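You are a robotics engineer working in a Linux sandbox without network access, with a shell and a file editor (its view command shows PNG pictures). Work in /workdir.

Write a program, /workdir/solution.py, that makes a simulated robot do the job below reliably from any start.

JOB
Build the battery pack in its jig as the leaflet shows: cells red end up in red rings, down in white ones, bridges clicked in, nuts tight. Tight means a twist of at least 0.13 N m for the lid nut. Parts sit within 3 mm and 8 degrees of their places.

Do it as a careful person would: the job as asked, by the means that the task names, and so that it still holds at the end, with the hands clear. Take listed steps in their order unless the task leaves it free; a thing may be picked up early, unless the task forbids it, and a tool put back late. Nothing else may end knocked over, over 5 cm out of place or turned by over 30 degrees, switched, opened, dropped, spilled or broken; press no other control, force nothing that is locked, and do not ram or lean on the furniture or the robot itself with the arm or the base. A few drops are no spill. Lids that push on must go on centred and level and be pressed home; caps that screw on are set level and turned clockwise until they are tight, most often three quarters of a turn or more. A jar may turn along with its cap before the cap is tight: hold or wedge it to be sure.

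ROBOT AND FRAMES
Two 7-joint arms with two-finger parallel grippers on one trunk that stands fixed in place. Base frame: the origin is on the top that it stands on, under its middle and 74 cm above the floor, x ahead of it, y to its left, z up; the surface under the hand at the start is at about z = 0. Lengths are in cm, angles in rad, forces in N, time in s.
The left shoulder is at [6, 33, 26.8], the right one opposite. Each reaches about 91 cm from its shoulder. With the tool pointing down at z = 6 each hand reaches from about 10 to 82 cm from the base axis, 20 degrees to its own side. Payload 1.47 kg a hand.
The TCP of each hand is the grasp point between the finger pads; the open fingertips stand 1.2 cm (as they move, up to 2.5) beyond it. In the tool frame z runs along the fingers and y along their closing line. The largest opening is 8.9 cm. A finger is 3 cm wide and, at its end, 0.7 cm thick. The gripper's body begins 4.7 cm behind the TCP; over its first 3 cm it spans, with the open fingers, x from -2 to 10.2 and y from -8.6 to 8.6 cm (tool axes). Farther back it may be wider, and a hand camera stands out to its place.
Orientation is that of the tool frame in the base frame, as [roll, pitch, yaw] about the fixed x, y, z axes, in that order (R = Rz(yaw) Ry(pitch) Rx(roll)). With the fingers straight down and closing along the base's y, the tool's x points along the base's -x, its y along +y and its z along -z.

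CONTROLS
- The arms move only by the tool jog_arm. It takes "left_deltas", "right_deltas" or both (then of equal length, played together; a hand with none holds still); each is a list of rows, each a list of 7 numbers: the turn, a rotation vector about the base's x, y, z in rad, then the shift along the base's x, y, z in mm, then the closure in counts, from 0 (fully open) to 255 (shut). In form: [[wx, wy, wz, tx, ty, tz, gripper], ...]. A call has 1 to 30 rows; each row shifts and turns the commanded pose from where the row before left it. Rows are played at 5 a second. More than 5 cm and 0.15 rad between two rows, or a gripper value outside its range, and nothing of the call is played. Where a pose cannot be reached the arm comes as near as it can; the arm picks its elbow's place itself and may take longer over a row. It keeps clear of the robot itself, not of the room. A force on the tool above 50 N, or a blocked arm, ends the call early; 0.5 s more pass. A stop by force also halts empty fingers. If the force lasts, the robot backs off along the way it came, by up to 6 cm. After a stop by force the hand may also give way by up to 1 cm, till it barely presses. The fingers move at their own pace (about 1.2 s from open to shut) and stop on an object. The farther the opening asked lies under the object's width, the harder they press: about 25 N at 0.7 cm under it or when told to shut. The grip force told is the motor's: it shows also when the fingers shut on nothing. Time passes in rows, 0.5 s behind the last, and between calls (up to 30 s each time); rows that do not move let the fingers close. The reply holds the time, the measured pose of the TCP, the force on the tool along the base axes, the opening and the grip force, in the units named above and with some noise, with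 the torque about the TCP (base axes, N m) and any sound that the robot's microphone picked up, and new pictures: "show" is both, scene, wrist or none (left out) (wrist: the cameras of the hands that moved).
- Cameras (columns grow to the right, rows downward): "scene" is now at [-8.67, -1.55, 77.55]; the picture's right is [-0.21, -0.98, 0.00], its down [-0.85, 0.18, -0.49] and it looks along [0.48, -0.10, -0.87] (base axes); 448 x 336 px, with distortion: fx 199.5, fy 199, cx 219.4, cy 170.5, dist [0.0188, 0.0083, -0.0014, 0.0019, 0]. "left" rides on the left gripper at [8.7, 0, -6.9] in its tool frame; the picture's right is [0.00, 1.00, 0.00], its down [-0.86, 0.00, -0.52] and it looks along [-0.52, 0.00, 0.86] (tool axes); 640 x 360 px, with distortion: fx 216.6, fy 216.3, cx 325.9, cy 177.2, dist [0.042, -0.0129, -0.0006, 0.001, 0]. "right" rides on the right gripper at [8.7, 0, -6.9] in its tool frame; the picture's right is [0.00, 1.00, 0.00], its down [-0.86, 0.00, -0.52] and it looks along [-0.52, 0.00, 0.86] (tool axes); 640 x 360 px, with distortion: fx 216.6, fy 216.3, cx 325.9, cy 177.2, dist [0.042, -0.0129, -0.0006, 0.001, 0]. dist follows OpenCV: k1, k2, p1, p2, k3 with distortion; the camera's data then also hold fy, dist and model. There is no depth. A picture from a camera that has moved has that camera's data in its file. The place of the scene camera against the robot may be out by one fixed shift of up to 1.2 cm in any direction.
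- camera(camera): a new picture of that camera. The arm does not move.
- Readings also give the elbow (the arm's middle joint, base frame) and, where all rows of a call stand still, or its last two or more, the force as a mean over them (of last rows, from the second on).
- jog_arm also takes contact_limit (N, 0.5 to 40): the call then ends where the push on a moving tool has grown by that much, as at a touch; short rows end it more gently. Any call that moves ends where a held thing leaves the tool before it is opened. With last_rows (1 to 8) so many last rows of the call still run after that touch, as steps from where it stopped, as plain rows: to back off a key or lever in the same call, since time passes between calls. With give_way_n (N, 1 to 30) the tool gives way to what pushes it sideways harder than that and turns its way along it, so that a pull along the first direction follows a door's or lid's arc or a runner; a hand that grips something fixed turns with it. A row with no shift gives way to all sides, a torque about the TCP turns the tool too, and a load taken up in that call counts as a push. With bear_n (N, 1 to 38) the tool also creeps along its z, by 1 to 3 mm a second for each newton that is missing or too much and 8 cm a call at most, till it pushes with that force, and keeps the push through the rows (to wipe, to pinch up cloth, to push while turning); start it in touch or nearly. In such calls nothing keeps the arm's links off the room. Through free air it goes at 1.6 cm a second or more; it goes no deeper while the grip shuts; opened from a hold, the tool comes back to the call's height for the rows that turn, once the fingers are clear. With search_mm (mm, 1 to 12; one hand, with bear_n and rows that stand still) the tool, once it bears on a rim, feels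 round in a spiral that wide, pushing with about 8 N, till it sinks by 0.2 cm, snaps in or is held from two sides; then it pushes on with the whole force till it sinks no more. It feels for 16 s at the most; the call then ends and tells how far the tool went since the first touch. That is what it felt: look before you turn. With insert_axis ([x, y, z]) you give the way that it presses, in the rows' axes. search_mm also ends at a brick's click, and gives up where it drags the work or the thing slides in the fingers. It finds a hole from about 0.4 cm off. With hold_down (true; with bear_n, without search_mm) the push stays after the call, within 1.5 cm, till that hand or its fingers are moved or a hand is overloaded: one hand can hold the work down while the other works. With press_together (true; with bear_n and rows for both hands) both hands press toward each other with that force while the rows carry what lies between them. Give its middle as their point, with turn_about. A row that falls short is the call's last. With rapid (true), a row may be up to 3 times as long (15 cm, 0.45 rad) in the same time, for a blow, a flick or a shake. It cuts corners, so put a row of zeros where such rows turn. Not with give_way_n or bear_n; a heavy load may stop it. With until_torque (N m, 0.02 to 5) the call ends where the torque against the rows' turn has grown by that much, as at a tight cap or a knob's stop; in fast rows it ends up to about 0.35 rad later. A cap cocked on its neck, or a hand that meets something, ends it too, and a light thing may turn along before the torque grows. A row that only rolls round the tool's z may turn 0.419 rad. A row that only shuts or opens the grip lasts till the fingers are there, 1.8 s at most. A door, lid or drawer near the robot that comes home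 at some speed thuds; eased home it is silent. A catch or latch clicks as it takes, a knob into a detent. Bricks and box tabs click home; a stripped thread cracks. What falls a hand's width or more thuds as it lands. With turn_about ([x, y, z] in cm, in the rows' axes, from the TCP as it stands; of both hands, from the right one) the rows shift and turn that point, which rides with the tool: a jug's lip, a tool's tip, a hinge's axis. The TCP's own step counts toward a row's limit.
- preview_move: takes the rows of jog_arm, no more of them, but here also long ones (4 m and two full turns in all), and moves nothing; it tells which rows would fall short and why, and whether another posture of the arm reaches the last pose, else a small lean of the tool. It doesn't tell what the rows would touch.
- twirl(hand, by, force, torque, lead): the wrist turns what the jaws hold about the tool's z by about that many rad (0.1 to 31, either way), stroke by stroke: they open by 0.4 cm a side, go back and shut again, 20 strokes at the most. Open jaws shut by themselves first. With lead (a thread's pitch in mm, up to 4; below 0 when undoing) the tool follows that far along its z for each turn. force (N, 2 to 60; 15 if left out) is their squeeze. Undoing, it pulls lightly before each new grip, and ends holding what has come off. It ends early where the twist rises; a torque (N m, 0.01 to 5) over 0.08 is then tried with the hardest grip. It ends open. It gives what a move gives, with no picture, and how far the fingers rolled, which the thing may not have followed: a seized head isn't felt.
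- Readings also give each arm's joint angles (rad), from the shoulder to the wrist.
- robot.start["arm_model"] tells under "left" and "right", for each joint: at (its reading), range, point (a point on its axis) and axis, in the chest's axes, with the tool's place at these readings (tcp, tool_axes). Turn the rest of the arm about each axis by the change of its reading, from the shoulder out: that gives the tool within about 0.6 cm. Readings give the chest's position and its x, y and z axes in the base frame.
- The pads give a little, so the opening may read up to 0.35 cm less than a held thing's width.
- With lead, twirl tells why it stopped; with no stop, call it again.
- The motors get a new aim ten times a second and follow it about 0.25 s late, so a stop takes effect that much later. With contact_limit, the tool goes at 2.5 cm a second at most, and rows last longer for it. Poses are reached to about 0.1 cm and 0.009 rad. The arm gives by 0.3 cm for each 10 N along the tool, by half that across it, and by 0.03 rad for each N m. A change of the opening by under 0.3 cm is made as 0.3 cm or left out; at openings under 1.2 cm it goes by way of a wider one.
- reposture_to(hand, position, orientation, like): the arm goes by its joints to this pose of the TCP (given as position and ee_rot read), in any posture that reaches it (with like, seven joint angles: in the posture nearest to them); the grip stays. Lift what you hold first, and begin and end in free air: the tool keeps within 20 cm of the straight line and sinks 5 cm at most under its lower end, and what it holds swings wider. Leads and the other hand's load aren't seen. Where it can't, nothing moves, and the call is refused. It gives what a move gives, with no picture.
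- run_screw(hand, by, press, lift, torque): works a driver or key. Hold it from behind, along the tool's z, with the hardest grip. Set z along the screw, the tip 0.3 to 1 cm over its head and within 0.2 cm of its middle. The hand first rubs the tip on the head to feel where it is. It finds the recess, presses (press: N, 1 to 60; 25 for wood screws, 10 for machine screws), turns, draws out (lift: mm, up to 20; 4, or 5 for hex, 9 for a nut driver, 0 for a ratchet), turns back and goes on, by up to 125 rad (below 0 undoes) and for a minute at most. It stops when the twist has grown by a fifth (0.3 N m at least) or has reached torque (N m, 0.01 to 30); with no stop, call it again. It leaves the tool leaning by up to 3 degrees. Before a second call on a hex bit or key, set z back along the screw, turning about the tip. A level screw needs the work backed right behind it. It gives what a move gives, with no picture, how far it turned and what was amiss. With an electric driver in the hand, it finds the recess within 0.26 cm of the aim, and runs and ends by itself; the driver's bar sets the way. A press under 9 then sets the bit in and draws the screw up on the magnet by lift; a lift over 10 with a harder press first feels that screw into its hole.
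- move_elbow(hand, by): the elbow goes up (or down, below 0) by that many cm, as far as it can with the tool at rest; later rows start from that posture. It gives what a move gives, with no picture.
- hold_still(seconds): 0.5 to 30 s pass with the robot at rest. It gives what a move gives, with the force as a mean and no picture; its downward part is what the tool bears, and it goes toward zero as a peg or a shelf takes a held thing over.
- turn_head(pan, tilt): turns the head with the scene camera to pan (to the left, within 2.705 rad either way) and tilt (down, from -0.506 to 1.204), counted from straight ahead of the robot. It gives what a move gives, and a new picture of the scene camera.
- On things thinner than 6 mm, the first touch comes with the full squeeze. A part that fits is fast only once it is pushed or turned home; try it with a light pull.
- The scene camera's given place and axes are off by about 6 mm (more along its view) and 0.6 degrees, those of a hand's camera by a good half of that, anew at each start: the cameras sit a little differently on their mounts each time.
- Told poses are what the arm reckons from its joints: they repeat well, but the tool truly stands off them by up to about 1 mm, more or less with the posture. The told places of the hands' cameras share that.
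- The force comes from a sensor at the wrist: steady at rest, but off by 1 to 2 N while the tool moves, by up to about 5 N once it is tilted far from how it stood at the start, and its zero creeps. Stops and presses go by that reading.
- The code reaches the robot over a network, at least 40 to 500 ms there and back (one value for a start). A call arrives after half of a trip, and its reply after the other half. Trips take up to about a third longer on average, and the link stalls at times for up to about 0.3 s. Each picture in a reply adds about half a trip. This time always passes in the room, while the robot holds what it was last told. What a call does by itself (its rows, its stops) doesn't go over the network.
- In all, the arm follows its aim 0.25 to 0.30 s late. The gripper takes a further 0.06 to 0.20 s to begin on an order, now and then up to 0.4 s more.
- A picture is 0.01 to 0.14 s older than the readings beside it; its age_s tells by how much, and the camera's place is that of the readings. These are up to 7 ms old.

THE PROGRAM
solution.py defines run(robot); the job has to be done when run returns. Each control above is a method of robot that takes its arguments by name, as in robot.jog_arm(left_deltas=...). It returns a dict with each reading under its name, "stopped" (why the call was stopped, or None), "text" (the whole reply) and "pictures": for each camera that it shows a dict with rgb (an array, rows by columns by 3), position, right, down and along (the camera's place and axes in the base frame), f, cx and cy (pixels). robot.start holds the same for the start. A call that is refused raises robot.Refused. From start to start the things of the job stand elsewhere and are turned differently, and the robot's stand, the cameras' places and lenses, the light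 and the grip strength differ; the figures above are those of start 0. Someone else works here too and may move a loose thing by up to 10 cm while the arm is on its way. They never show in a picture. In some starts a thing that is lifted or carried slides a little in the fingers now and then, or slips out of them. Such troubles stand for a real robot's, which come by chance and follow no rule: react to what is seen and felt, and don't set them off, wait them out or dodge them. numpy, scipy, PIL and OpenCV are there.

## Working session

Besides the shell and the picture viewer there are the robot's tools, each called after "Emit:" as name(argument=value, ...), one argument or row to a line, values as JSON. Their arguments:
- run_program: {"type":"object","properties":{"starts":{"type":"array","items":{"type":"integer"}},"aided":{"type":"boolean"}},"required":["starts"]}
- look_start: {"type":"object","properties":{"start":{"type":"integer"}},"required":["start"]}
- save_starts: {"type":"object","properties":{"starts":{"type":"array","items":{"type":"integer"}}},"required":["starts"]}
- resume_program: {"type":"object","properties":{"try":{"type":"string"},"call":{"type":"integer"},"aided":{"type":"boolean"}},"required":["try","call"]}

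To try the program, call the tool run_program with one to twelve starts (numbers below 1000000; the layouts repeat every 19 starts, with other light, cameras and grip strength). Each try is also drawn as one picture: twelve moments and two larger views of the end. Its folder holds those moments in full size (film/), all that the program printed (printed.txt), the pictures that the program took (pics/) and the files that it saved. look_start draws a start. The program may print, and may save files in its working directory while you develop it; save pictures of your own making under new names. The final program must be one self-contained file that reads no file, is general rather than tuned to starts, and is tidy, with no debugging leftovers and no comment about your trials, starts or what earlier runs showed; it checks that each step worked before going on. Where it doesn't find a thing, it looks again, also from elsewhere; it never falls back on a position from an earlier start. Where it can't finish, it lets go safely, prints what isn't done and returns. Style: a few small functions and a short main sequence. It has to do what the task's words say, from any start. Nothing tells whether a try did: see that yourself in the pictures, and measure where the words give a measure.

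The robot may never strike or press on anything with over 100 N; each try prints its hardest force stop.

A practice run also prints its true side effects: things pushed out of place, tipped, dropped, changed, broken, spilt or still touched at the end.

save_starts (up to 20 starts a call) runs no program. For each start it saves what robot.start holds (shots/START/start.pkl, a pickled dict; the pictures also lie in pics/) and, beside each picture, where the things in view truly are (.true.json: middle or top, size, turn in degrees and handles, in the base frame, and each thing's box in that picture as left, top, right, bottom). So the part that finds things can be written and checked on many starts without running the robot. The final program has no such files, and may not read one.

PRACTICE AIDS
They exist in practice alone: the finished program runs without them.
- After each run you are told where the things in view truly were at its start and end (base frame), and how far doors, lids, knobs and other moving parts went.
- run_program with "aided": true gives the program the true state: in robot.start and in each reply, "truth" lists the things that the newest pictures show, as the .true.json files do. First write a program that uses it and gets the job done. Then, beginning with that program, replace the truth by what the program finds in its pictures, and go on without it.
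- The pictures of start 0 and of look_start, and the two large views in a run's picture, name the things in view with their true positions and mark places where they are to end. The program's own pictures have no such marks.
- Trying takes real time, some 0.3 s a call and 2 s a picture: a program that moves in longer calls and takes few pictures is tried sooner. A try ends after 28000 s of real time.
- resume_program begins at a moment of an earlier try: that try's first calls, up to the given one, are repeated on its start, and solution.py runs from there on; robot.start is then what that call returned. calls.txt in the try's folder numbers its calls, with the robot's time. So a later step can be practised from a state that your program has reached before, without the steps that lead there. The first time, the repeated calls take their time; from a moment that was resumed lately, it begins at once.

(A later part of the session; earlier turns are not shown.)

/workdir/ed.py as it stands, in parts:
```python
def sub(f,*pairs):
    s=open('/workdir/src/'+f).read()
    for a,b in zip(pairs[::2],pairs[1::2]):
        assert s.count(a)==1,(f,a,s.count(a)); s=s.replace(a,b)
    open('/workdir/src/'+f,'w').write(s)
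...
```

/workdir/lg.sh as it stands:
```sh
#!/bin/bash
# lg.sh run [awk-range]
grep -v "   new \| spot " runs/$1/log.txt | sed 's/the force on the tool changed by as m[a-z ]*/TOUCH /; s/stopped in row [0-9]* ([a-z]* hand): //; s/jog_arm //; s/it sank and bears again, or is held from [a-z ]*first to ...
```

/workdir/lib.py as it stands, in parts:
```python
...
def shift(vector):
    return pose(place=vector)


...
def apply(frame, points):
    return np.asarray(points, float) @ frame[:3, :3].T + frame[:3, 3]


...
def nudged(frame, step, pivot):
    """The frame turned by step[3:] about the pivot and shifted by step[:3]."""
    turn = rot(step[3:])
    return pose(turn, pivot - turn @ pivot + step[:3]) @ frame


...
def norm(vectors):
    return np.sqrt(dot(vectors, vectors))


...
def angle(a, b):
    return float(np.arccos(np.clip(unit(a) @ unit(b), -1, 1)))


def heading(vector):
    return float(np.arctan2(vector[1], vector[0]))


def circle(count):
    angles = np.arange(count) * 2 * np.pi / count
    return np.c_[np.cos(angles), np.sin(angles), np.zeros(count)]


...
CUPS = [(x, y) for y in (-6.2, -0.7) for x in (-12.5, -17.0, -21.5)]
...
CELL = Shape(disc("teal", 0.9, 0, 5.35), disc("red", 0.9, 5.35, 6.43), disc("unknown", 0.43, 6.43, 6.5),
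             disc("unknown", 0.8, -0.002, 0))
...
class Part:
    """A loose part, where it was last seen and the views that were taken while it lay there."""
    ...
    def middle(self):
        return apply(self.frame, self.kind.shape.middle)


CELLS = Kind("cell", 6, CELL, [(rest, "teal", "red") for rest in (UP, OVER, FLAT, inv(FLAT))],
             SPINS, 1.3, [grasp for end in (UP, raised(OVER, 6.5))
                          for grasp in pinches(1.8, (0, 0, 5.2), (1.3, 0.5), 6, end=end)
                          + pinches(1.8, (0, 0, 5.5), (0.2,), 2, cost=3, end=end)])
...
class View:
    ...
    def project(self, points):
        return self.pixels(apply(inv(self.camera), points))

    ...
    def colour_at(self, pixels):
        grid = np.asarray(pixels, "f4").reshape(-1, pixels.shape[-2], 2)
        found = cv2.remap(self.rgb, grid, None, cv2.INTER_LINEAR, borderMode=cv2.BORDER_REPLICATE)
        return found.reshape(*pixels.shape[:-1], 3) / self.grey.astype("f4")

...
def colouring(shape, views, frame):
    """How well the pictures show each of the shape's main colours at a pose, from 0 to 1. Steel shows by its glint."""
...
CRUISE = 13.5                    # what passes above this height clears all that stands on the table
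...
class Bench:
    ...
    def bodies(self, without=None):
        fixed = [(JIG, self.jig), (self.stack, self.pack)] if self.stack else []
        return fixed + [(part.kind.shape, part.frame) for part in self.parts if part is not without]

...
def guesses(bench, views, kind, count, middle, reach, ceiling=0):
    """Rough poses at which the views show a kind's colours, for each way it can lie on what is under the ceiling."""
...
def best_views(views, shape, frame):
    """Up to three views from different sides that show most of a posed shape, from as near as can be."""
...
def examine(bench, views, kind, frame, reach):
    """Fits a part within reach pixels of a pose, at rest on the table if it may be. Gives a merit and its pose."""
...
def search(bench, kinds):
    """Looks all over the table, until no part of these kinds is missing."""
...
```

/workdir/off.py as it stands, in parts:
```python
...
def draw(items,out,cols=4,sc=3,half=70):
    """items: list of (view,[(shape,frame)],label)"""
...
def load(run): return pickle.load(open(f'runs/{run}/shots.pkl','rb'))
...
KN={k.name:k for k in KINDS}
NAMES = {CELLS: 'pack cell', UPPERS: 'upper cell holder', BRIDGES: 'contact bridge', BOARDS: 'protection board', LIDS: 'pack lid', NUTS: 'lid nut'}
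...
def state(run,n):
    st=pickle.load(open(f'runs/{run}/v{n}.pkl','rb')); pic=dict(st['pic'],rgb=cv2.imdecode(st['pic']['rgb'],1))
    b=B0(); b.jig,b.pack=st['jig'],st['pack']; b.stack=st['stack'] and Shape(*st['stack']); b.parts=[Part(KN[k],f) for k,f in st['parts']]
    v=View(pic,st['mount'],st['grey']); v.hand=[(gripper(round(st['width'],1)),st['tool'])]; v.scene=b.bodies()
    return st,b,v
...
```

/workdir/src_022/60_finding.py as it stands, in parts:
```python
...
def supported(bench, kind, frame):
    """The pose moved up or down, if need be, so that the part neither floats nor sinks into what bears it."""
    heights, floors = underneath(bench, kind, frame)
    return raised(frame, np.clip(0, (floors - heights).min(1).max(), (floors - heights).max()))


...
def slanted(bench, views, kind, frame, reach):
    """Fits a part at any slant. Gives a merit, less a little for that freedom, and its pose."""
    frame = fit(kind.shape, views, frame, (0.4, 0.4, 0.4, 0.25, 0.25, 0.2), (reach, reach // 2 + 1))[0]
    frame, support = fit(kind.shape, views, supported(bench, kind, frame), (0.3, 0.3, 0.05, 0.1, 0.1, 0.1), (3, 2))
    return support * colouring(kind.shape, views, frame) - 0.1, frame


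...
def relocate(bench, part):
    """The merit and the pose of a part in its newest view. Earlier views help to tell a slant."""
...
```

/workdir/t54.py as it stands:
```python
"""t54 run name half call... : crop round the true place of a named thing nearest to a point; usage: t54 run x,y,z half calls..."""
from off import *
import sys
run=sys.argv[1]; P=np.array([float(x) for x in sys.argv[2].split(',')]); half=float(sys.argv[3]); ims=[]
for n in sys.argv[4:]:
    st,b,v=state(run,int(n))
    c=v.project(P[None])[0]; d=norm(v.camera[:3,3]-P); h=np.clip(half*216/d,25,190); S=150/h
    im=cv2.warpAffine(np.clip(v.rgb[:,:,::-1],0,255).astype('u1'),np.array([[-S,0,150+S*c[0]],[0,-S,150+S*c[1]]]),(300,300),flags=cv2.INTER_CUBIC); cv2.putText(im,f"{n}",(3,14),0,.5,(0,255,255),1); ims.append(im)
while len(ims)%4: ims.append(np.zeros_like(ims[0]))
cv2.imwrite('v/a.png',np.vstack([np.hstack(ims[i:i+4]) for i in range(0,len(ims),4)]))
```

```bash
cd /workdir && cat > t55.py <<'EOF'
from off import *
import sys
run,kn=sys.argv[1],sys.argv[2]; kind=KN[kn]; calls=[int(x) for x in sys.argv[3:]]
S=[state(run,n) for n in calls]; b=S[-1][1]; views=[s[2] for s in S]
for v in views: v.scene=b.bodies()
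print([ (t['centre'],t['tilt'],t['yaw']) for s in S[-1:] for t in s[0]['truth'] if t['name']==NAMES[kind]])
items=[]
for ceiling in (0,3,CRUISE):
    for g in guesses(b,views,kind,1,apply(b.jig,(0,-9,0)),(28,50),ceiling):
        merit,f=examine(b,views,kind,g,6); vs=best_views(views,kind.shape,f)
        print(ceiling,apply(g,kind.shape.middle),round(g[2,2],2),'->',round(merit,2),apply(f,kind.shape.middle),round(f[2,2],2),round(np.degrees(heading(f[:3,0]))),'col',round(colouring(kind.shape,vs,f),2) if vs else None)
        if vs and ceiling==0: items.append((vs[0],[(kind.shape,f)],round(merit,2)))
draw(items,'v/a.png',sc=2)
EOF
OMP_NUM_THREADS=1 python3 t55.py 022_start1050 lid 197 199 201 203
```

```text
[([24.6, -9.3, 1.5], 180, -84.0)]Traceback (most recent call last):
  File "/workdir/t55.py", line 13, in <module>
    draw(items,'v/a.png',sc=2)
    ~~~~^^^^^^^^^^^^^^^^^^^^^^
  File "/workdir/off.py", line 18, in draw
    cv2.imwrite(out,np.vstack([np.hstack(ims[i:i+cols]) for i in range(0,len(ims),cols)]))
                    ~~~~~~~~~^^^^^^^^^^^^^^^^^^^^^^^^^^^^^^^^^^^^^^^^^^^^^^^^^^^^^^^^^^^^
    return _nx.concatenate(arrs, 0, dtype=dtype, casting=casting)
           ~~~~~~~~~~~~~~~^^^^^^^^^^^^^^^^^^^^^^^^^^^^^^^^^^^^^^^
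ValueError: need at least one array to concatenate
```

```bash
cd /workdir && cat > /tmp/a.py <<'EOF'
import sys; sys.path.insert(0,'/workdir')
from off import *
import glob
for n in (197,199,201,203,204,206):
    st,b,v=state('022_start1050',n); P=np.array([[24.6,-9.3,1.0],[24.6,-6.5,1.0],[26,-12.5,1.0],[27.3,-9,2.2]])
    print(n,v.grey,v.colour_at(v.project(P)[None])[0].round(2).tolist())
G=[]
for r in sorted(glob.glob('runs/02[0-2]_*')):
    fs=sorted(glob.glob(r+'/v*.pkl'))[::6]
    g=np.array([pickle.load(open(f,'rb'))['grey'].mean() for f in fs]); print(r[5:],np.percentile(g,[0,50,100]).round(),end='; ')
EOF
OMP_NUM_THREADS=1 python3 /tmp/a.py
```

```text
197 [216.268 208.188 201.596] [[1.090000033378601, 1.100000023841858, 1.1100000143051147], [1.159999966621399, 1.2100000381469727, 1.25], [1.1799999475479126, 1.2200000286102295, 1.2599999904632568], [1.1799999475479126, 1.2200000286102295, 1.25]]
199 [231.112 221.076 211.963] [[0.8199999928474426, 0.8299999833106995, 0.8299999833106995], [1.100000023841858, 1.149999976158142, 1.2000000476837158], [1.100000023841858, 1.149999976158142, 1.1399999856948853], [1.090000033378601, 1.1299999952316284, 1.1100000143051147]]
201 [221.586 212.867 205.073] [[1.0800000429153442, 1.100000023841858, 1.1299999952316284], [1.1399999856948853, 1.190000057220459, 1.2300000190734863], [1.1399999856948853, 1.190000057220459, 1.2400000095367432], [1.1399999856948853, 1.190000057220459, 1.2200000286102295]]
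203 [250.033 240.722 231.279] [[0.8999999761581421, 0.9200000166893005, 0.9399999976158142], [1.0199999809265137, 1.059999942779541, 1.100000023841858], [1.0199999809265137, 1.059999942779541, 1.100000023841858], [0.9900000095367432, 1.0199999809265137, 0.9800000190734863]]
204 [253.424 248.299 238.356] [[1.0, 1.0199999809265137, 1.0399999618530273], [1.0, 1.0199999809265137, 1.059999942779541], [1.0, 1.0199999809265137, 1.059999942779541], [1.0099999904632568, 1.0199999809265137, 1.0399999618530273]]
206 [251.548 242.078 231.71 ] [[1.0099999904632568, 1.0499999523162842, 1.100000023841858], [1.0099999904632568, 1.0399999618530273, 1.100000023841858], [1.0099999904632568, 1.0499999523162842, 1.090000033378601], [1.0099999904632568, 1.0499999523162842, 1.090000033378601]]
020_start1007 [114. 143. 164.]; 020_start1011 [108. 139. 158.]; 020_start1014 [149. 175. 188.]; 020_start1015 [115. 126. 152.]; 020_start1017 [116. 138. 160.]; 020_start1019 [114. 129. 151.]; 020_start104 [140. 144. 175.]; 020_start110 [139. 156. 164.]; 020_start111 [119. 139. 170.]; 020_start112 [121. 152. 182.]; 020_start97 [127. 159. 174.]; 020_start98 [103. 131. 146.]; 021_start1031 [110. 116. 131.]; 021_start1032 [112. 151. 171.]; 021_start1039 [104. 134. 163.]; 021_start1040 [118. 139. 157.]; 021_start115 [145. 150. 176.]; 021_start117 [130. 149. 166.]; 021_start118 [107. 113. 132.]; 021_start122 [ 95. 107. 123.]; 021_start124 [122. 142. 157.]; 021_start125 [122. 159. 176.]; 021_start131 [133. 146. 158.]; 021_start132 [117. 140. 162.]; 022_start1046 [125. 134. 155.]; 022_start1050 [143. 218. 251.]; 022_start1051 [104. 123. 135.]; 022_start1056 [135. 159. 167.]; 022_start1058 [128. 138. 146.]; 022_start133 [135. 145. 152.]; 022_start135 [107. 128. 148.]; 022_start136 [157. 164. 178.]; 022_start142 [139.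 158. 169.]; 022_start148 [137. 152. 172.]; 022_start149 [113. 147. 162.]; 022_start150 [134. 153. 171.]; 
```

```bash
cd /workdir && cat > /tmp/a.py <<'EOF'
import sys; sys.path.insert(0,'/workdir')
from off import *
import glob,re
fs=sorted(glob.glob('runs/022_start1050/v*.pkl'),key=lambda f:int(re.search(r'v(\d+)',f)[1]))
for f in fs[:75]:
    s=pickle.load(open(f,'rb')); print(re.search(r'v(\d+)',f)[1],s['side'][0],int(s['grey'].mean()),end='; ')
ims=[]
for n in (3,199,204,209):
    st,b,v=state('022_start1050',n) if n>3 else state('022_start1050',int(re.search(r'v(\d+)',fs[2])[1]))
    ims.append(cv2.resize(np.clip(v.rgb[::-1,::-1,::-1],0,255).astype('u1'),(480,270)))
cv2.imwrite('v/a.png',np.vstack([np.hstack(ims[:2]),np.hstack(ims[2:])]))
EOF
OMP_NUM_THREADS=1 python3 /tmp/a.py
```

```text
3 r 206; 4 r 209; 5 r 193; 6 r 234; 9 l 174; 10 l 171; 13 l 175; 14 l 169; 19 l 173; 25 l 160; 26 l 174; 31 l 162; 36 l 165; 37 l 169; 43 l 157; 49 l 165; 50 l 172; 51 l 162; 57 l 160; 62 l 158; 63 l 181; 70 l 172; 77 l 161; 78 l 186; 84 l 161; 89 l 162; 90 l 169; 97 l 146; 102 l 172; 103 l 163; 108 l 169; 114 l 176; 116 l 175; 118 l 188; 120 l 168; 121 l 175; 127 l 135; 132 l 164; 140 l 161; 141 l 158; 148 l 164; 154 l 166; 155 l 149; 164 l 142; 165 l 154; 167 l 177; 169 l 165; 170 l 149; 174 l 161; 179 l 174; 183 r 206; 190 r 233; 197 r 208; 199 r 221; 201 r 213; 203 r 240; 204 r 246; 206 r 241; 209 r 232; 211 r 235; 214 r 237; 217 r 215; 218 r 197; 222 r 219; 224 r 241; 226 r 228; 228 r 230; 229 r 236; 231 r 227; 233 r 247; 236 r 242; 239 r 242; 240 r 234; 241 r 189; 243 r 216; 
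```

View /workdir/v/a.png

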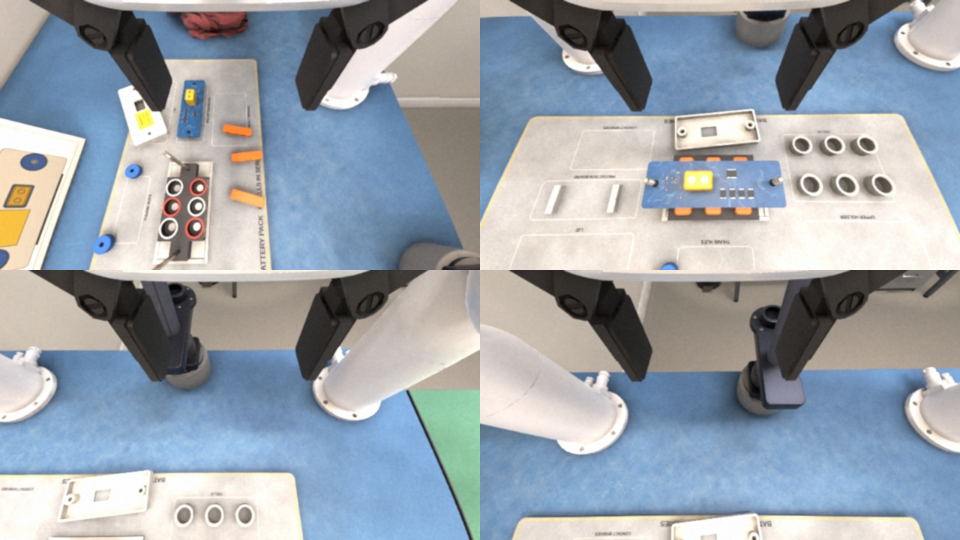

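```bash
cd /workdir && for s in 1058 1051 1046 1056; do echo "== $s"; ./lg.sh 022_start$s | awk '/CHAOS/{n=NR} {a[NR]=$0} END{for(i=n;i<n+22&&i<=NR;i++)print a[i]}' | grep -v "reposture\|recover\|line_up T\|travel T" | cut -c1-150; done
```

```text
== 1058
 714.8 #231 CHAOS drop lid [ 32.07 -17.2 14.37]
 718.2 #233 attempt TROUBLE the held thing left the tool
 722.0 #235 regain
 752.1 #240 SEATED False 0.28 0.02 lid [28.48 -9.57 10.1 ] t0 y-89.9 err [-0.72 11.63 7.9 ] t164 y179.0
 752.1 #240 search
 752.1 #240 plan None
 752.1 #240 plan None
 752.1 #240 plan_handover None
 752.1 #240 plan None
 752.1 #240 attempt TROUBLE there is no way to take the lid
 760.5 #241 regain
 790.5 #247 SEATED False 0.33 0.01 lid [28.48 -9.57 10.1 ] t0 y-89.9 err [-0.72 11.63 7.9 ] t164 y179.0
 790.5 #247 search
 790.5 #247 plan None
 790.5 #247 plan None
 790.5 #247 plan_handover None
 790.5 #247 plan None
 790.5 #247 attempt TROUBLE there is no way to take the lid
== 1051
 89.0 #21 CHAOS drop cell [27.49 7.48 9.62]
 91.9 #23 attempt TROUBLE the held thing left the tool
 95.2 #25 regain
 128.6 #33 SEATED False 0.14 0.03 cell [31.94 -6.96 4.45] t0 y-89.9 err [-0.86 -9.96 0.35] t180 y-90.0
 128.6 #33 search
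 138.8 #34 plan left cost 0.5 g0.0 w1.8 lean 0,0 yaw -75,-90 from [32.94 7.46 4.05]
 145.1 #35 refresh True [0.04 0.01] [0.12, 0.18, 0.13, 0.8] cell [32.97 7.48 4.05] t0 y-90.5 err [ 0.17 -0.02 -0.05] t0 y-90.0
 154.2 #38 grip 1.85
 158.6 #40 inspect [-0.02 -0.14 -0. ] [ 0.02 -0.18 -0. ] [0.66, 0.31, 0.26, 0.22] cell [32.08 -7.01 16.8 ] t0 y90.0 err [ 0.18 -0.11 -0. ] t1 y-105.0
 164.8 #42 line_up pack [33.66 -9.56] -89.98 0.8 resid [0.02 0.04]
 168.2 #43 left {'cl': 6.3} TOUCH [31.84 -6.96 7.56] F [-0.5 0.4 0.6] w 1.85
 168.2 #43 lower -0.02
 168.2 #43 lead_in True -0.02 [-0.5 0.4 0.6]
 171.4 #45 SEATED True 0.82 0.8 cell [31.91 -6.96 4.45] t0 y-90.0 err [ 0.11 -0.06 -0.05] t0 y-105.0
 171.4 #45 plan left cost 0.3 g0.0 w1.8 lean 0,0 yaw -89,-90 from [27.4 3.05 4.05]
 174.4 #46 refresh False [0.14 1.62] [0.16, 0.16, 0.09, 0.49] cell [27.52 2.99 4.05] t180 y3.4 err [ 0.22 -0.01 -0.05] t180 y-90.0
 174.4 #46 plan left cost 0.3 g0.0 w1.8 lean 0,0 yaw -74,-90 from [32.92 3. 4.05]
 179.9 #47 refresh True [0.1 0. ] [0.15, 0.17, 0.12, 0.58] cell [32.98 3.08 4.05] t180 y-88.8 err [ 0.18 0.08 -0.05] t180 y-90.0
 188.2 #49 grip 1.85
== 1046
 166.3 #43 CHAOS drop cell [31.58 -8.57 17.36]
 169.7 #45 attempt TROUBLE the held thing left the tool
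 173.7 #47 regain
 211.1 #55 SEATED False 0.21 0.06 cell [ 31.93 -11.93 4.45] t0 y-89.6 err [ 0.23 -2.53 -0.05] t180 y-74.0
 211.1 #55 search
 211.1 #55 plan left cost 1.3 g0.0 w1.8 lean 0,0 yaw -72,-90 from [22.18 15.42 4.05]
 223.1 #56 refresh True [0.07 0.1 ] [0.18, 0.17, 0.16, 0.87] cell [22.24 15.44 4.05] t0 y8.7 err [ 0.04 0.14 -0.05] t0 y105.0
 232.1 #59 grip 1.83
 238.1 #61 inspect [-0.04 -0.03 0. ] [-0.05 -0.33 -0. ] [0.71, 0.72, 0.36, 0.33] cell [ 32.02 -11.94 16.74] t1 y90.5 err [0.12 0.16 0.04] t1 y82.0
 245.4 #63 line_up pack [33.63 -9.27] -89.70 0.69 resid [-0.01 0. ]
 249.0 #64 left {'cl': 6.3} TOUCH [ 31.88 -11.97 7.68] F [-0.2 0.6 0.3] w 1.83
 249.0 #64 lower 0.02
 249.0 #64 lead_in True 0.02 [-0.2 0.6 0.3]
 253.1 #66 SEATED True 0.85 0.83 cell [ 31.89 -11.88 4.45] t0 y-89.7 err [ 0.09 0.22 -0.05] t0 y82.0
 253.1 #66 plan left cost 0.4 g0.0 w1.8 lean 0,0 yaw -28,-30 from [32.85 3.23 4.05]
 257.5 #67 refresh False [0.08 1.52] [0.22, 0.24, 0.16, 0.76] cell [32.78 3.18 4.05] t180 y-0.6 err [-0.02 0.18 -0.05] t180 y-90.0
 257.5 #67 plan left cost 0.3 g0.0 w1.8 lean 0,0 yaw 1,-15 from [32.81 12.15 4.05]
 264.0 #68 refresh True [0.06 0.02] [0.21, 0.37, 0.27, 0.84] cell [32.81 12.09 4.05] t180 y-88.1 err [ 0.01 0.09 -0.05] t180 y-90.0
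 275.2 #72 grip 1.79
== 1056
 98.0 #24 CHAOS drop cell [31.67 3.19 16.66]
 100.8 #26 attempt TROUBLE the held thing left the tool
 104.2 #28 regain
 137.6 #36 SEATED False 0.23 0.06 cell [31.68 3.24 4.45] t0 y-90.1 err [ 3.28 -0.26 2.75] t90 y-165.0
 137.6 #36 search
 137.6 #36 plan left cost 0.5 g0.0 w1.8 lean 0,0 yaw 105,90 from [32.73 17.66 4.05]
 149.8 #37 refresh True [0. 0.] [0.31, 0.3, 0.85, 0.86] cell [32.74 17.66 4.05] t0 y-90.1 err [-0.06 0.16 -0.05] t0 y-90.0
 158.2 #42 grip 1.84
 162.5 #44 inspect [-0. -0.11 -0. ] [-0.09 -0. -0. ] [0.75, 0.37, 0.33, 0.29] cell [31.54 3.19 16.7 ] t0 y-90.0 err [-0.06 0.19 -0. ] t1 y-105.0
 170.8 #48 line_up pack [33.4 0.61] -89.97 0.78 resid [0.01 0.03]
 174.2 #49 left {'cl': 6.3} TOUCH [31.75 3.27 7.66] F [-0.3 0.2 1.3] w 1.84
 174.2 #49 lower -0.01
 174.2 #49 lead_in True -0.01 [-0.3 0.2 1.3]
 177.8 #51 SEATED True 0.76 0.72 cell [31.65 3.21 4.45] t0 y-90.0 err [-0.05 0.11 -0.05] t0 y-105.0
 177.8 #51 plan left cost 0.5 g0.0 w1.8 lean 0,0 yaw 91,90 from [27.25 13.2 4.05]
 180.7 #52 refresh True [0.15 0.02] [0.78, 0.76, 0.87, 0.86] cell [27.28 13.05 4.05] t180 y-89.7 err [-0.02 0.05 -0.05] t180 y-90.0
 188.0 #56 grip 1.8
 192.3 #58 inspect [ 0. 0.01 -0. ] [ 0.01 -0.01 -0. ] [0.72, 0.73, 0.3, 0.27] cell [31.64 0.56 16.73] t180 y-90.2 err [-0.06 0.06 0.03] t180 y-90.0
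 199.8 #61 line_up pack [33.42 0.62] -89.91 0.75 resid [-0.02 -0.02]
```

```bash
cd /workdir && for s in 1051 1046 1056; do echo "== $s"; ./lg.sh 022_start$s | awk '/no way|not where/&&!n{n=NR} {a[NR]=$0} END{for(i=n-6;i<n+8&&i<=NR;i++)print a[i]}' | grep -v "reposture\|recover\|line_up T\|travel T" | cut -c1-150; done; ./lg.sh 022_start1051 | grep "refresh\|plan l\|plan r" | tail -12
```

```text
== 1051
 314.9 #85 refresh False [5.75 1.62] [0.15, 0.17, 0.2, 0.12] cell [28.16 5.46 1.69] t90 y115.0 err [ 0.16 -1.34 -2.81] t22 y-94.0
 314.9 #85 plan None
 314.9 #85 plan None
 314.9 #85 plan_handover None
 314.9 #85 plan None
 314.9 #85 attempt TROUBLE there is no way to take the cell
 321.7 #86 regain
 352.0 #93 SEATED False 0.18 0.04 cell [35.4 -9.57 4.45] t0 y-89.9 err [ 0.1 -2.67 -0.05] t180 y-104.0
 352.0 #93 search
 363.5 #94 plan None
 363.5 #94 plan None
 363.5 #94 plan_handover right cost 1.9 g0.0 w1.8 lean 0,90 yaw 93,0 from [27.52 2.99 4.05]
== 1046
 291.5 #77 lead_in True 0.02 [-1.4 0.4 0.2]
 295.3 #79 SEATED True 0.75 0.97 cell [35.35 -6.74 4.45] t180 y-89.6 err [ 0.05 0.16 -0.05] t180 y-106.0
 295.3 #79 plan None
 295.3 #79 plan None
 295.3 #79 plan_handover None
 295.3 #79 plan None
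 295.3 #79 attempt TROUBLE there is no way to take the cell
 299.2 #80 regain
 331.2 #86 SEATED False 0.3 0.07 cell [35.37 -9.34 4.45] t0 y-89.6 err [ 0.07 -2.44 -0.05] t180 y-106.0
 331.2 #86 search
 331.2 #86 plan None
 331.2 #86 plan None
 331.2 #86 plan_handover None
== 1056
 275.3 #88 lead_in True -0.01 [-4.2 3.3 10.2]
 279.4 #90 SEATED True 0.71 0.95 cell [35.15 3.25 4.45] t180 y-90.0 err [-0.15 0.25 -0.05] t180 y-95.0
 279.4 #90 plan None
 279.4 #90 plan None
 279.4 #90 plan_handover None
 279.4 #90 plan None
 279.4 #90 attempt TROUBLE there is no way to take the cell
 282.9 #91 regain
 313.9 #98 SEATED False 0.29 0.06 cell [35.15 0.65 4.45] t0 y-90.0 err [-0.15 -2.35 -0.05] t180 y-95.0
 313.9 #98 search
 313.9 #98 plan None
 313.9 #98 plan None
 313.9 #98 plan_handover None
 702.5 #161 refresh TROUBLE the cell is not where it was
 873.0 #188 refresh TROUBLE the cell is not where it was
1042.0 #213 refresh TROUBLE the cell is not where it was
1221.0 #243 plan right cost 1.2 g0.0 w1.8 lean 0,0 yaw -60,-90 from [27.25 7.51 4.05]
1226.2 #244 refresh TROUBLE the cell is not where it was
1309.4 #256 refresh TROUBLE the cell is not where it was
1391.3 #267 refresh TROUBLE the cell is not where it was
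1439.6 #278 plan right cost 1.2 g0.0 w1.8 lean 0,0 yaw -60,-90 from [27.25 7.5 4.05]
1444.7 #279 refresh TROUBLE the cell is not where it was
1620.4 #303 refresh TROUBLE the cell is not where it was
1808.0 #338 plan right cost 1.2 g0.0 w1.8 lean 0,0 yaw -60,-90 from [27.28 7.49 4.05]
1813.5 #339 refresh TROUBLE the cell is not where it was
```

```bash
cd /workdir && ls runs/022_start1051/v{8,9}?.pkl runs/022_start1046/v8?.pkl runs/022_start1056/v9?.pkl runs/022_start1058/v23?.pkl| tr '\n' ' '; OMP_NUM_THREADS=1 python3 t54.py 022_start1051 28,6.8,4 6 85 $(ls runs/022_start1051/v{88,89,90,91,92,93}.pkl 2>/dev/null| sed 's/.*\/v//; s/.pkl//' | head -3); cp v/a.png v/b1.png;  OMP_NUM_THREADS=1 python3 t54.py 022_start1046 25,-16.1,1.7 8 $(ls runs/022_start1046/v8[1-6].pkl 2>/dev/null| sed 's/.*\/v//; s/.pkl//' | head -4); cp v/a.png v/b2.png;  OMP_NUM_THREADS=1 python3 t54.py 022_start1056 28.4,3.5,1.7 8 $(ls runs/022_start1056/v9[2-8].pkl 2>/dev/null| sed 's/.*\/v//; s/.pkl//' | head -4); cp v/a.png v/b3.png; OMP_NUM_THREADS=1 python3 t54.py 022_start1058 29.2,-21.2,2.2 10 $(ls runs/022_start1058/v23[6-9].pkl runs/022_start1058/v240.pkl 2>/dev/null| sed 's/.*\/v//; s/.pkl//' | head -4); cp v/a.png v/b4.png; python3 -c "
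import cv2,numpy as np
cv2.imwrite('v/a.png',np.vstack([cv2.imread(f'v/b{i}.png') for i in (1,2,3,4)]))"
```

```text
runs/022_start1046/v81.pkl runs/022_start1046/v82.pkl runs/022_start1046/v84.pkl runs/022_start1046/v86.pkl runs/022_start1046/v89.pkl runs/022_start1051/v81.pkl runs/022_start1051/v85.pkl runs/022_start1051/v87.pkl runs/022_start1051/v89.pkl runs/022_start1051/v91.pkl runs/022_start1051/v93.pkl runs/022_start1051/v94.pkl runs/022_start1051/v95.pkl runs/022_start1056/v90.pkl runs/022_start1056/v92.pkl runs/022_start1056/v94.pkl runs/022_start1056/v96.pkl runs/022_start1056/v98.pkl runs/022_start1058/v236.pkl runs/022_start1058/v237.pkl runs/022_start1058/v238.pkl 
```

View /workdir/v/a.png

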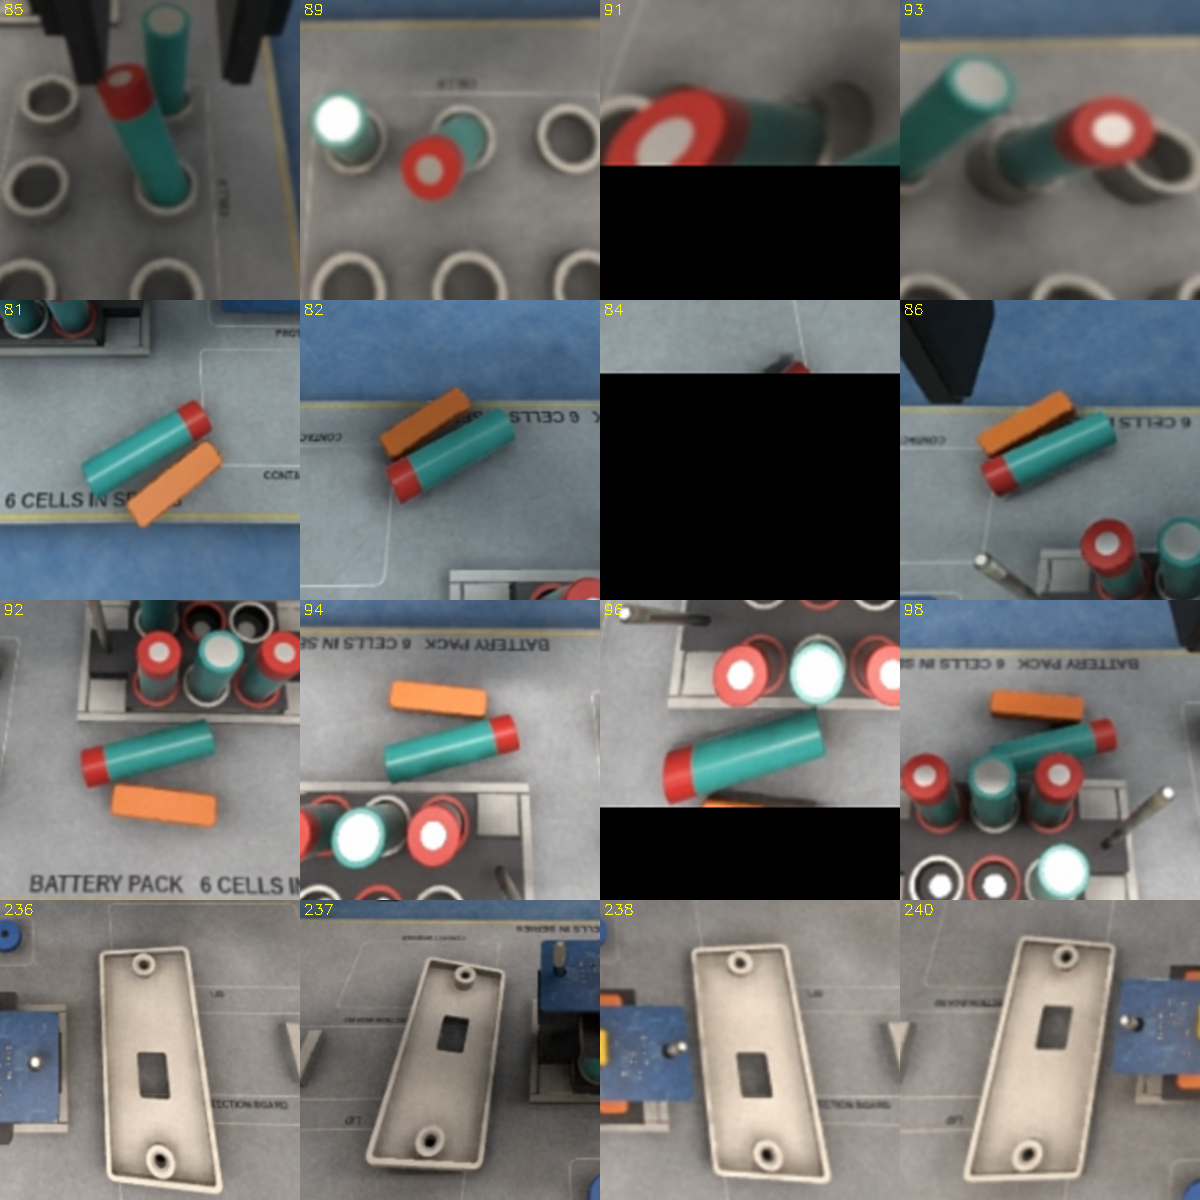

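```bash
cd /workdir && for r in runs/01[5-9]_* runs/02*; do s=${r##*start}; [ -f $r/log.txt ] || continue; awk -v R=${r#runs/} '/ plan (left|right)| plan_handover (left|right)/{p=$0; sub(/.*from /,"",p)} / refresh /{k=$0; sub(/.*\] (cell|bridge|nut|lid|board|upper)/,"",k); match($0,/\] (cell|bridge|nut|lid|board|upper)/); kn=substr($0,RSTART+2,RLENGTH-2)} / grip /{t=$1} /jog_arm.*left the tool/{q=$0; sub(/.*tool[^[]*/,"",q); sub(/F.*/,"",q); printf "%s %s dt=%.1f from %s at %s\n",R,kn,$1-t,p,q}' $r/log.txt; done | sed 's/  */ /g'; ls -d runs/01[5-9]_* runs/02* | wc -l
```

```text
015_start59 lid dt=3.7 from [ 36.5 -26.52 1.5 ] at [ 35.59 -24.67 16.01] 
015_start61 bridge dt=20.5 from [15.74 -4.16 1.15] at [0.36, -0.45, -0.21] [28.99 2.3 11.93] 
015_start61 lid dt=1.5 from [ 36.5 -11.53 1.5 ] at [ 36.58 -11.41 5.31] 
015_start67 cell dt=4.0 from [21.2 23.93 4.05] at [30.09 5.81 22.55] 
018_start80 nut dt=28.9 from [34.75 -0.69 1.45] at [37.31 -6.41 16.33] 
019_start1008 bridge dt=14.7 from [ 23.66 -17.99 1.49] at [37.86 2.22 21.49] 
019_start1021 bridge dt=13.8 from [33.68 -4.54 8.8 ] at [36.4 9.67 17.41] 
019_start1021 lid dt=3.4 from [ 35.65 -32.64 1.5 ] at [ 35.66 -32.51 15.99] 
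019_start93 bridge dt=4.7 from [ 19.3 -30.27 0.7 ] at [ 29.14 -17.14 17.86] 
019_start99 bridge dt=2.8 from [15.87 -4.03 1.17] at [15.98 -4.05 17.41] 
019_start99 bridge dt=84.2 from [14.37 -5.68 0.86] at [14.18 -5.96 3.83] 
019_start99 nut dt=4.4 from [34.84 8.27 1.45] at [38.38 -6.63 14.72] 
019_start99 nut dt=3.2 from [37.32 -5.4 1.45] at [30.65 -0.99 16.37] 
020_start1011 bridge dt=1.5 from [22.5 -6.45 1.5 ] at [22.45 -6.36 6. ] 
020_start1015 cell dt=4.1 from [18.86 9.4 4.05] at [23.55 1.5 20.8 ] 
020_start1015 bridge dt=7.3 from [ 20.08 -42.03 1.5 ] at [34.64 9.62 16.42] 
020_start1015 nut dt=3.4 from [37.7 -0.43 1.45] at [36.82 0.2 17.16] 
020_start1015 nut dt=22.5 from [39.43 3.07 1.45] at [44.09 -3.72 26.98] 
020_start1017 upper dt=3.3 from [38.21 22.91 2.05] at [38.03 22.9 16.13] 
020_start1019 bridge dt=3.8 from [ 17.29 -13.99 1.54] at [18.87 -9.06 17.89] 
020_start1019 board dt=3.7 from [ 29.34 -26.46 2.9 ] at [ 26.33 -17.16 16.68] 
021_start1039 nut dt=3.7 from [35.5 -9.18 1.45] at [31.66 -8.07 17.33] 
021_start1040 nut dt=0.9 from [43.57 -1.71 1.45] at [43.42 -1.75 5.37] 
021_start115 upper dt=3.8 from [43.89 16.7 2.05] at [43.67 16.28 16.03] 
021_start125 cell dt=2.5 from [32.96 17.57 4.05] at [33.07 17.44 16.34] 
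022_start135 upper dt=3.7 from [37.43 18.3 2.05] at [36.86 17.1 16.65] 
022_start150 bridge dt=40.2 from [ 19.35 -30.36 0.7 ] at [ 19.36 -30.33 3.9 ] 
70
```

```bash
cd /workdir && cat > /tmp/e.py <<'EOF'
from ed import *
sub('60_finding.py', '''    """The pose moved up or down, if need be, so that the part neither floats nor sinks into what bears it."""
    heights, floors''', '''    """The pose moved up or down, if need be, so that the part neither floats nor sinks into what bears it."""
    if kind is CELLS and abs(frame[2, 2]) > 0.8:      # it may be wedged at any height in a cup or a pocket
        return frame
    heights, floors''')
EOF
PYTHONPATH=. python3 /tmp/e.py && ./build.sh && cat > t56.py <<'EOF'
from off import *
import sys,time
run='022_start1051'
for calls in ([85],[87,89,91,93],[240,243,244],[278,279]):
    calls=[c for c in calls if __import__('os').path.exists(f'runs/{run}/v{c}.pkl')]
    S=[state(run,n) for n in calls]; b=S[-1][1]; views=[s[2] for s in S]; kind=CELLS
    b.parts=[p for p in b.parts if norm(p.middle[:2]-[27.6,7])>2]
    for v in views: v.scene=b.bodies()
    cup=min(CUPS,key=lambda c:norm(apply(b.jig,(*c,0))[:2]-[27.3,7.5])); f0=b.jig@shift([*cup,0])@CELLS.rests[0]
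    print(calls,[(t['centre'],t['tilt']) for t in S[-1][0]['truth'] if t['name']=='pack cell' and norm(np.array(t['centre'][:2])-[28,7])<2])
    t=time.time(); m,f=examine(b,views,kind,f0,6); print(' examine',round(m,2),apply(f,CELL.middle),np.degrees(angle(f[:3,2],Z)).round(),round(time.time()-t,1))
    for tip in circle(6)*0.35:
        st=nudged(f0,np.r_[0*Z,tip],f0[:3,3]+Z*1.2); vs=best_views(views,CELL,st)
        m,f=slanted(b,vs,kind,st,6); print('   ',round(m,2),apply(f,CELL.middle),np.degrees(angle(f[:3,2],Z)).round())
    p=Part(CELLS,f0,views); m,f=relocate(b,p); print(' relocate',round(m,2),apply(f,CELL.middle),np.degrees(angle(f[:3,2],Z)).round())
EOF
OMP_NUM_THREADS=1 python3 t56.py
```

```text
[85] [([28.0, 6.8, 4.5], 22)]
 examine 0.06 [27.806  7.405  4.049] 0.0 0.2
    -0.03 [27.515  6.79   3.924] 20.0
    0.19 [27.914  6.924  3.918] 17.0
    -0.0 [27.832  7.424  4.081] 12.0
    -0.1 [27.48   8.215  3.894] 26.0
    -0.09 [26.834  7.728  3.944] 16.0
    -0.09 [26.824  7.116  3.918] 23.0
 relocate 0.68 [28.35   5.867  3.927] 12.0
[87, 89, 91, 93] [([28.0, 6.8, 4.5], 22)]
 examine 0.05 [27.791  7.055  4.049] 0.0 0.2
    -0.0 [27.306  6.845  3.843] 20.0
    0.57 [28.14   6.739  4.364] 21.0
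    -0.06 [27.941  7.86   3.97 ] 26.0
    -0.08 [27.495  8.113  3.893] 14.0
    -0.1 [26.96   7.698  3.926] 18.0
    -0.1 [26.655  7.194  3.978] 25.0
 relocate 0.41 [28.225  6.377  4.43 ] 17.0
[240, 243, 244] [([28.0, 6.8, 4.5], 22)]
 examine 0.04 [27.417  7.314  4.049] 0.0 0.3
    -0.0 [27.451  6.554  4.354] 19.0
    0.48 [28.098  6.728  4.421] 21.0
    -0.07 [28.015  7.899  3.966] 15.0
    -0.09 [27.512  8.097  3.945] 22.0
    -0.09 [26.999  7.561  3.923] 19.0
    -0.09 [26.723  6.796  3.856] 23.0
 relocate 0.23 [27.957  6.869  4.512] 24.0
[278, 279] [([28.0, 6.8, 4.5], 22)]
 examine 0.05 [27.63   7.197  4.049] 0.0 0.2
    -0.01 [27.605  6.61   4.151] 23.0
    0.42 [28.125  6.661  4.347] 19.0
    -0.08 [27.839  7.879  4.001] 23.0
    -0.09 [27.549  8.03   3.984] 20.0
    -0.09 [27.139  7.548  4.02 ] 21.0
    -0.1 [26.907  7.001  3.958] 14.0
 relocate 0.16 [27.781  7.012  4.26 ] 26.0
```

```bash
cd /workdir && sed -n 1,75p src/10_geometry.py | grep -n "^def \|^[A-Z]" ; grep -n "def nudged" -A6 src/10_geometry.py; cat src/40_arms.py | sed -n 88,191p
```

```text
3:Lengths are in cm, angles in rad, forces in N. A pose is a 4 x 4 matrix.
17:X, Y, Z = np.eye(3)
18:DOWN = np.diag([-1.0, 1.0, -1.0])
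21:def rot(vector):
25:def rotvec(matrix):
29:def pose(turn=np.eye(3), place=(0, 0, 0)):
35:def shift(vector):
39:def inv(frame):
43:def apply(frame, points):
47:def spin(yaw):
51:def raised(frame, height):
55:def offset(a, b):
60:def near(a, b, distance, turn):
64:def nudged(frame, step, pivot):
70:def dot(a, b):
74:def norm(vectors):
64:def nudged(frame, step, pivot):
65-    """The frame turned by step[3:] about the pivot and shifted by step[:3]."""
66-    turn = rot(step[3:])
67-    return pose(turn, pivot - turn @ pivot + step[:3]) @ frame
68-
69-
70-def dot(a, b):
        balls = self.balls(joints)
        play = np.minimum(joints - self.lows, self.highs - joints)
        room = np.minimum.reduce([gaps(balls[:, 15:], balls[:, :3]) - MARGIN, gaps(balls[:, 15:], balls[:, 3:8]),
                                  gaps(balls[:, 6:], others), (balls[:, 6:18, 2] - balls[:, 6:18, 3]).min(1) - 8])
        strain = 3 * np.exp(-play / 0.12).sum(1) + 7 * np.exp(-np.maximum(room, 0) / 1.5)
        elbow, wrist = balls[:, 9:11, :3].mean(1) - self.points[0], balls[:, 15, :3] - self.points[0]
        strain += ((elbow * unit(np.cross(Z, wrist))).sum(1) / 14) ** 2 + 0.2 * joints[:, 4] ** 2
        strain += 2 * np.maximum(0, -0.6 - joints[:, 1]) ** 2 + 3 * np.maximum(0, 1.2 - joints[:, 3])
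        return np.where((play.min(1) > 0.07) & (room > 0) & (joints[:, 3] > 0.55), strain, np.inf)


class Arm:
    """One arm with its hand and camera. Both arms share the dict of the latest readings."""

    def __init__(self, robot, side, readings):
        self.robot, self.side, self.readings = robot, side, readings
        chest = pose(np.array(readings["chest axes"]).T, readings["chest position"])
        self.chain = Chain(readings["arm_model"][side], chest)
        self.outward = np.sign(self.chain.points[0, 1])
        self.mount, self.grey = np.eye(4), None
        self.closure = 0
        self.other = None
        self.load = None         # the held part, with its pose in the tool frame
        self.sources = []        # poses on the table to which that part can be taken back
        self.shunned = []        # tool poses at which something went wrong
        self.parked = False
        self.heard = ""

    def read(self, name):
        return np.array(self.readings[f"{self.side}_{name}"])

    @property
    def tool(self):
        return pose(Rotation.from_euler("xyz", self.read("ee_rot")).as_matrix(), self.read("position"))

    @property
    def joints(self):
        return self.read("joint angles")[None]

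    @property
    def width(self):
        return float(self.read("gripper_width"))

    @property
    def hand(self):
        return gripper(round(self.width, 1))

    @property
    def held(self):
        """The pose of the part in the hand."""
        return self.tool @ self.load.frame

    @property
    def rest(self):
        """A posture out of the other arm's way."""
        swing = (1.0 if self.outward > 0 else -0.25) * self.chain.axes[0, 2]
        return np.array([[swing, -0.3, 0, 1.85, 0, 1.6, np.clip(self.joints[0, 6], -2, 2)]])

    def hull(self):
        """Points on the hand and its load, in the tool frame."""
        load = [apply(self.load.frame, self.load.kind.shape.corners)] if self.load else []
        return np.vstack([gripper(OPEN).corners, gripper(1.0).corners, *load])

    def call(self, control, **arguments):
        try:
            reply = getattr(self.robot, control)(**arguments)
        except self.robot.Refused as refusal:
            raise Trouble(f"{control} was refused: {refusal}") from refusal
        self.readings.update({"pictures": {}, **reply})
        self.heard += "".join(line for line in reply["text"].splitlines() if line.startswith("heard"))
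        self.parked = False
        return reply

    def play(self, steps, show="none", **options):
        """Plays steps of turn and shift. Tells why they were stopped, if they were."""
        rows = [[*map(float, step * np.repeat([1, 10], 3)), self.closure] for step in steps]
        while rows:
            deltas, rows = {f"{self.side}_deltas": rows[:30]}, rows[30:]
            stopped = self.call("jog_arm", **deltas, show="none" if rows else show, **options)["stopped"]
            if stopped:
                return stopped
        return None

    def glide(self, *frames, pace=4.0, **options):
        """Moves the tool through poses in straight lines, by at most pace cm a row."""
        steps = []
        for last, frame in zip((self.tool, *frames), frames):
            step = np.r_[rotvec(frame[:3, :3] @ last[:3, :3].T), (frame - last)[:3, 3]]
            count = int(max(norm(step[:3]) / 0.145, norm(step[3:]) / pace)) + 1
            steps += [step / count] * count
        return self.play(steps + [np.zeros(6)], **options)

    def aim_width(self, width):
        """Sets the opening that the next rows ask for; 0 shuts the fingers."""
        self.closure = int(np.clip(round(253.3 * (1 - width / OPEN)), 0, 255)) if width else 255

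    def set_width(self, width, **options):
        self.aim_width(width)
        return self.play([np.zeros(6)] * 2, **options)

    def reposture(self, frame, joints):
        turn = Rotation.from_matrix(frame[:3, :3]).as_euler("xyz")
        return self.call("reposture_to", hand=self.side, position=frame[:3, 3].tolist(), orientation=turn.tolist(),
                         like=joints.tolist())["stopped"]
```

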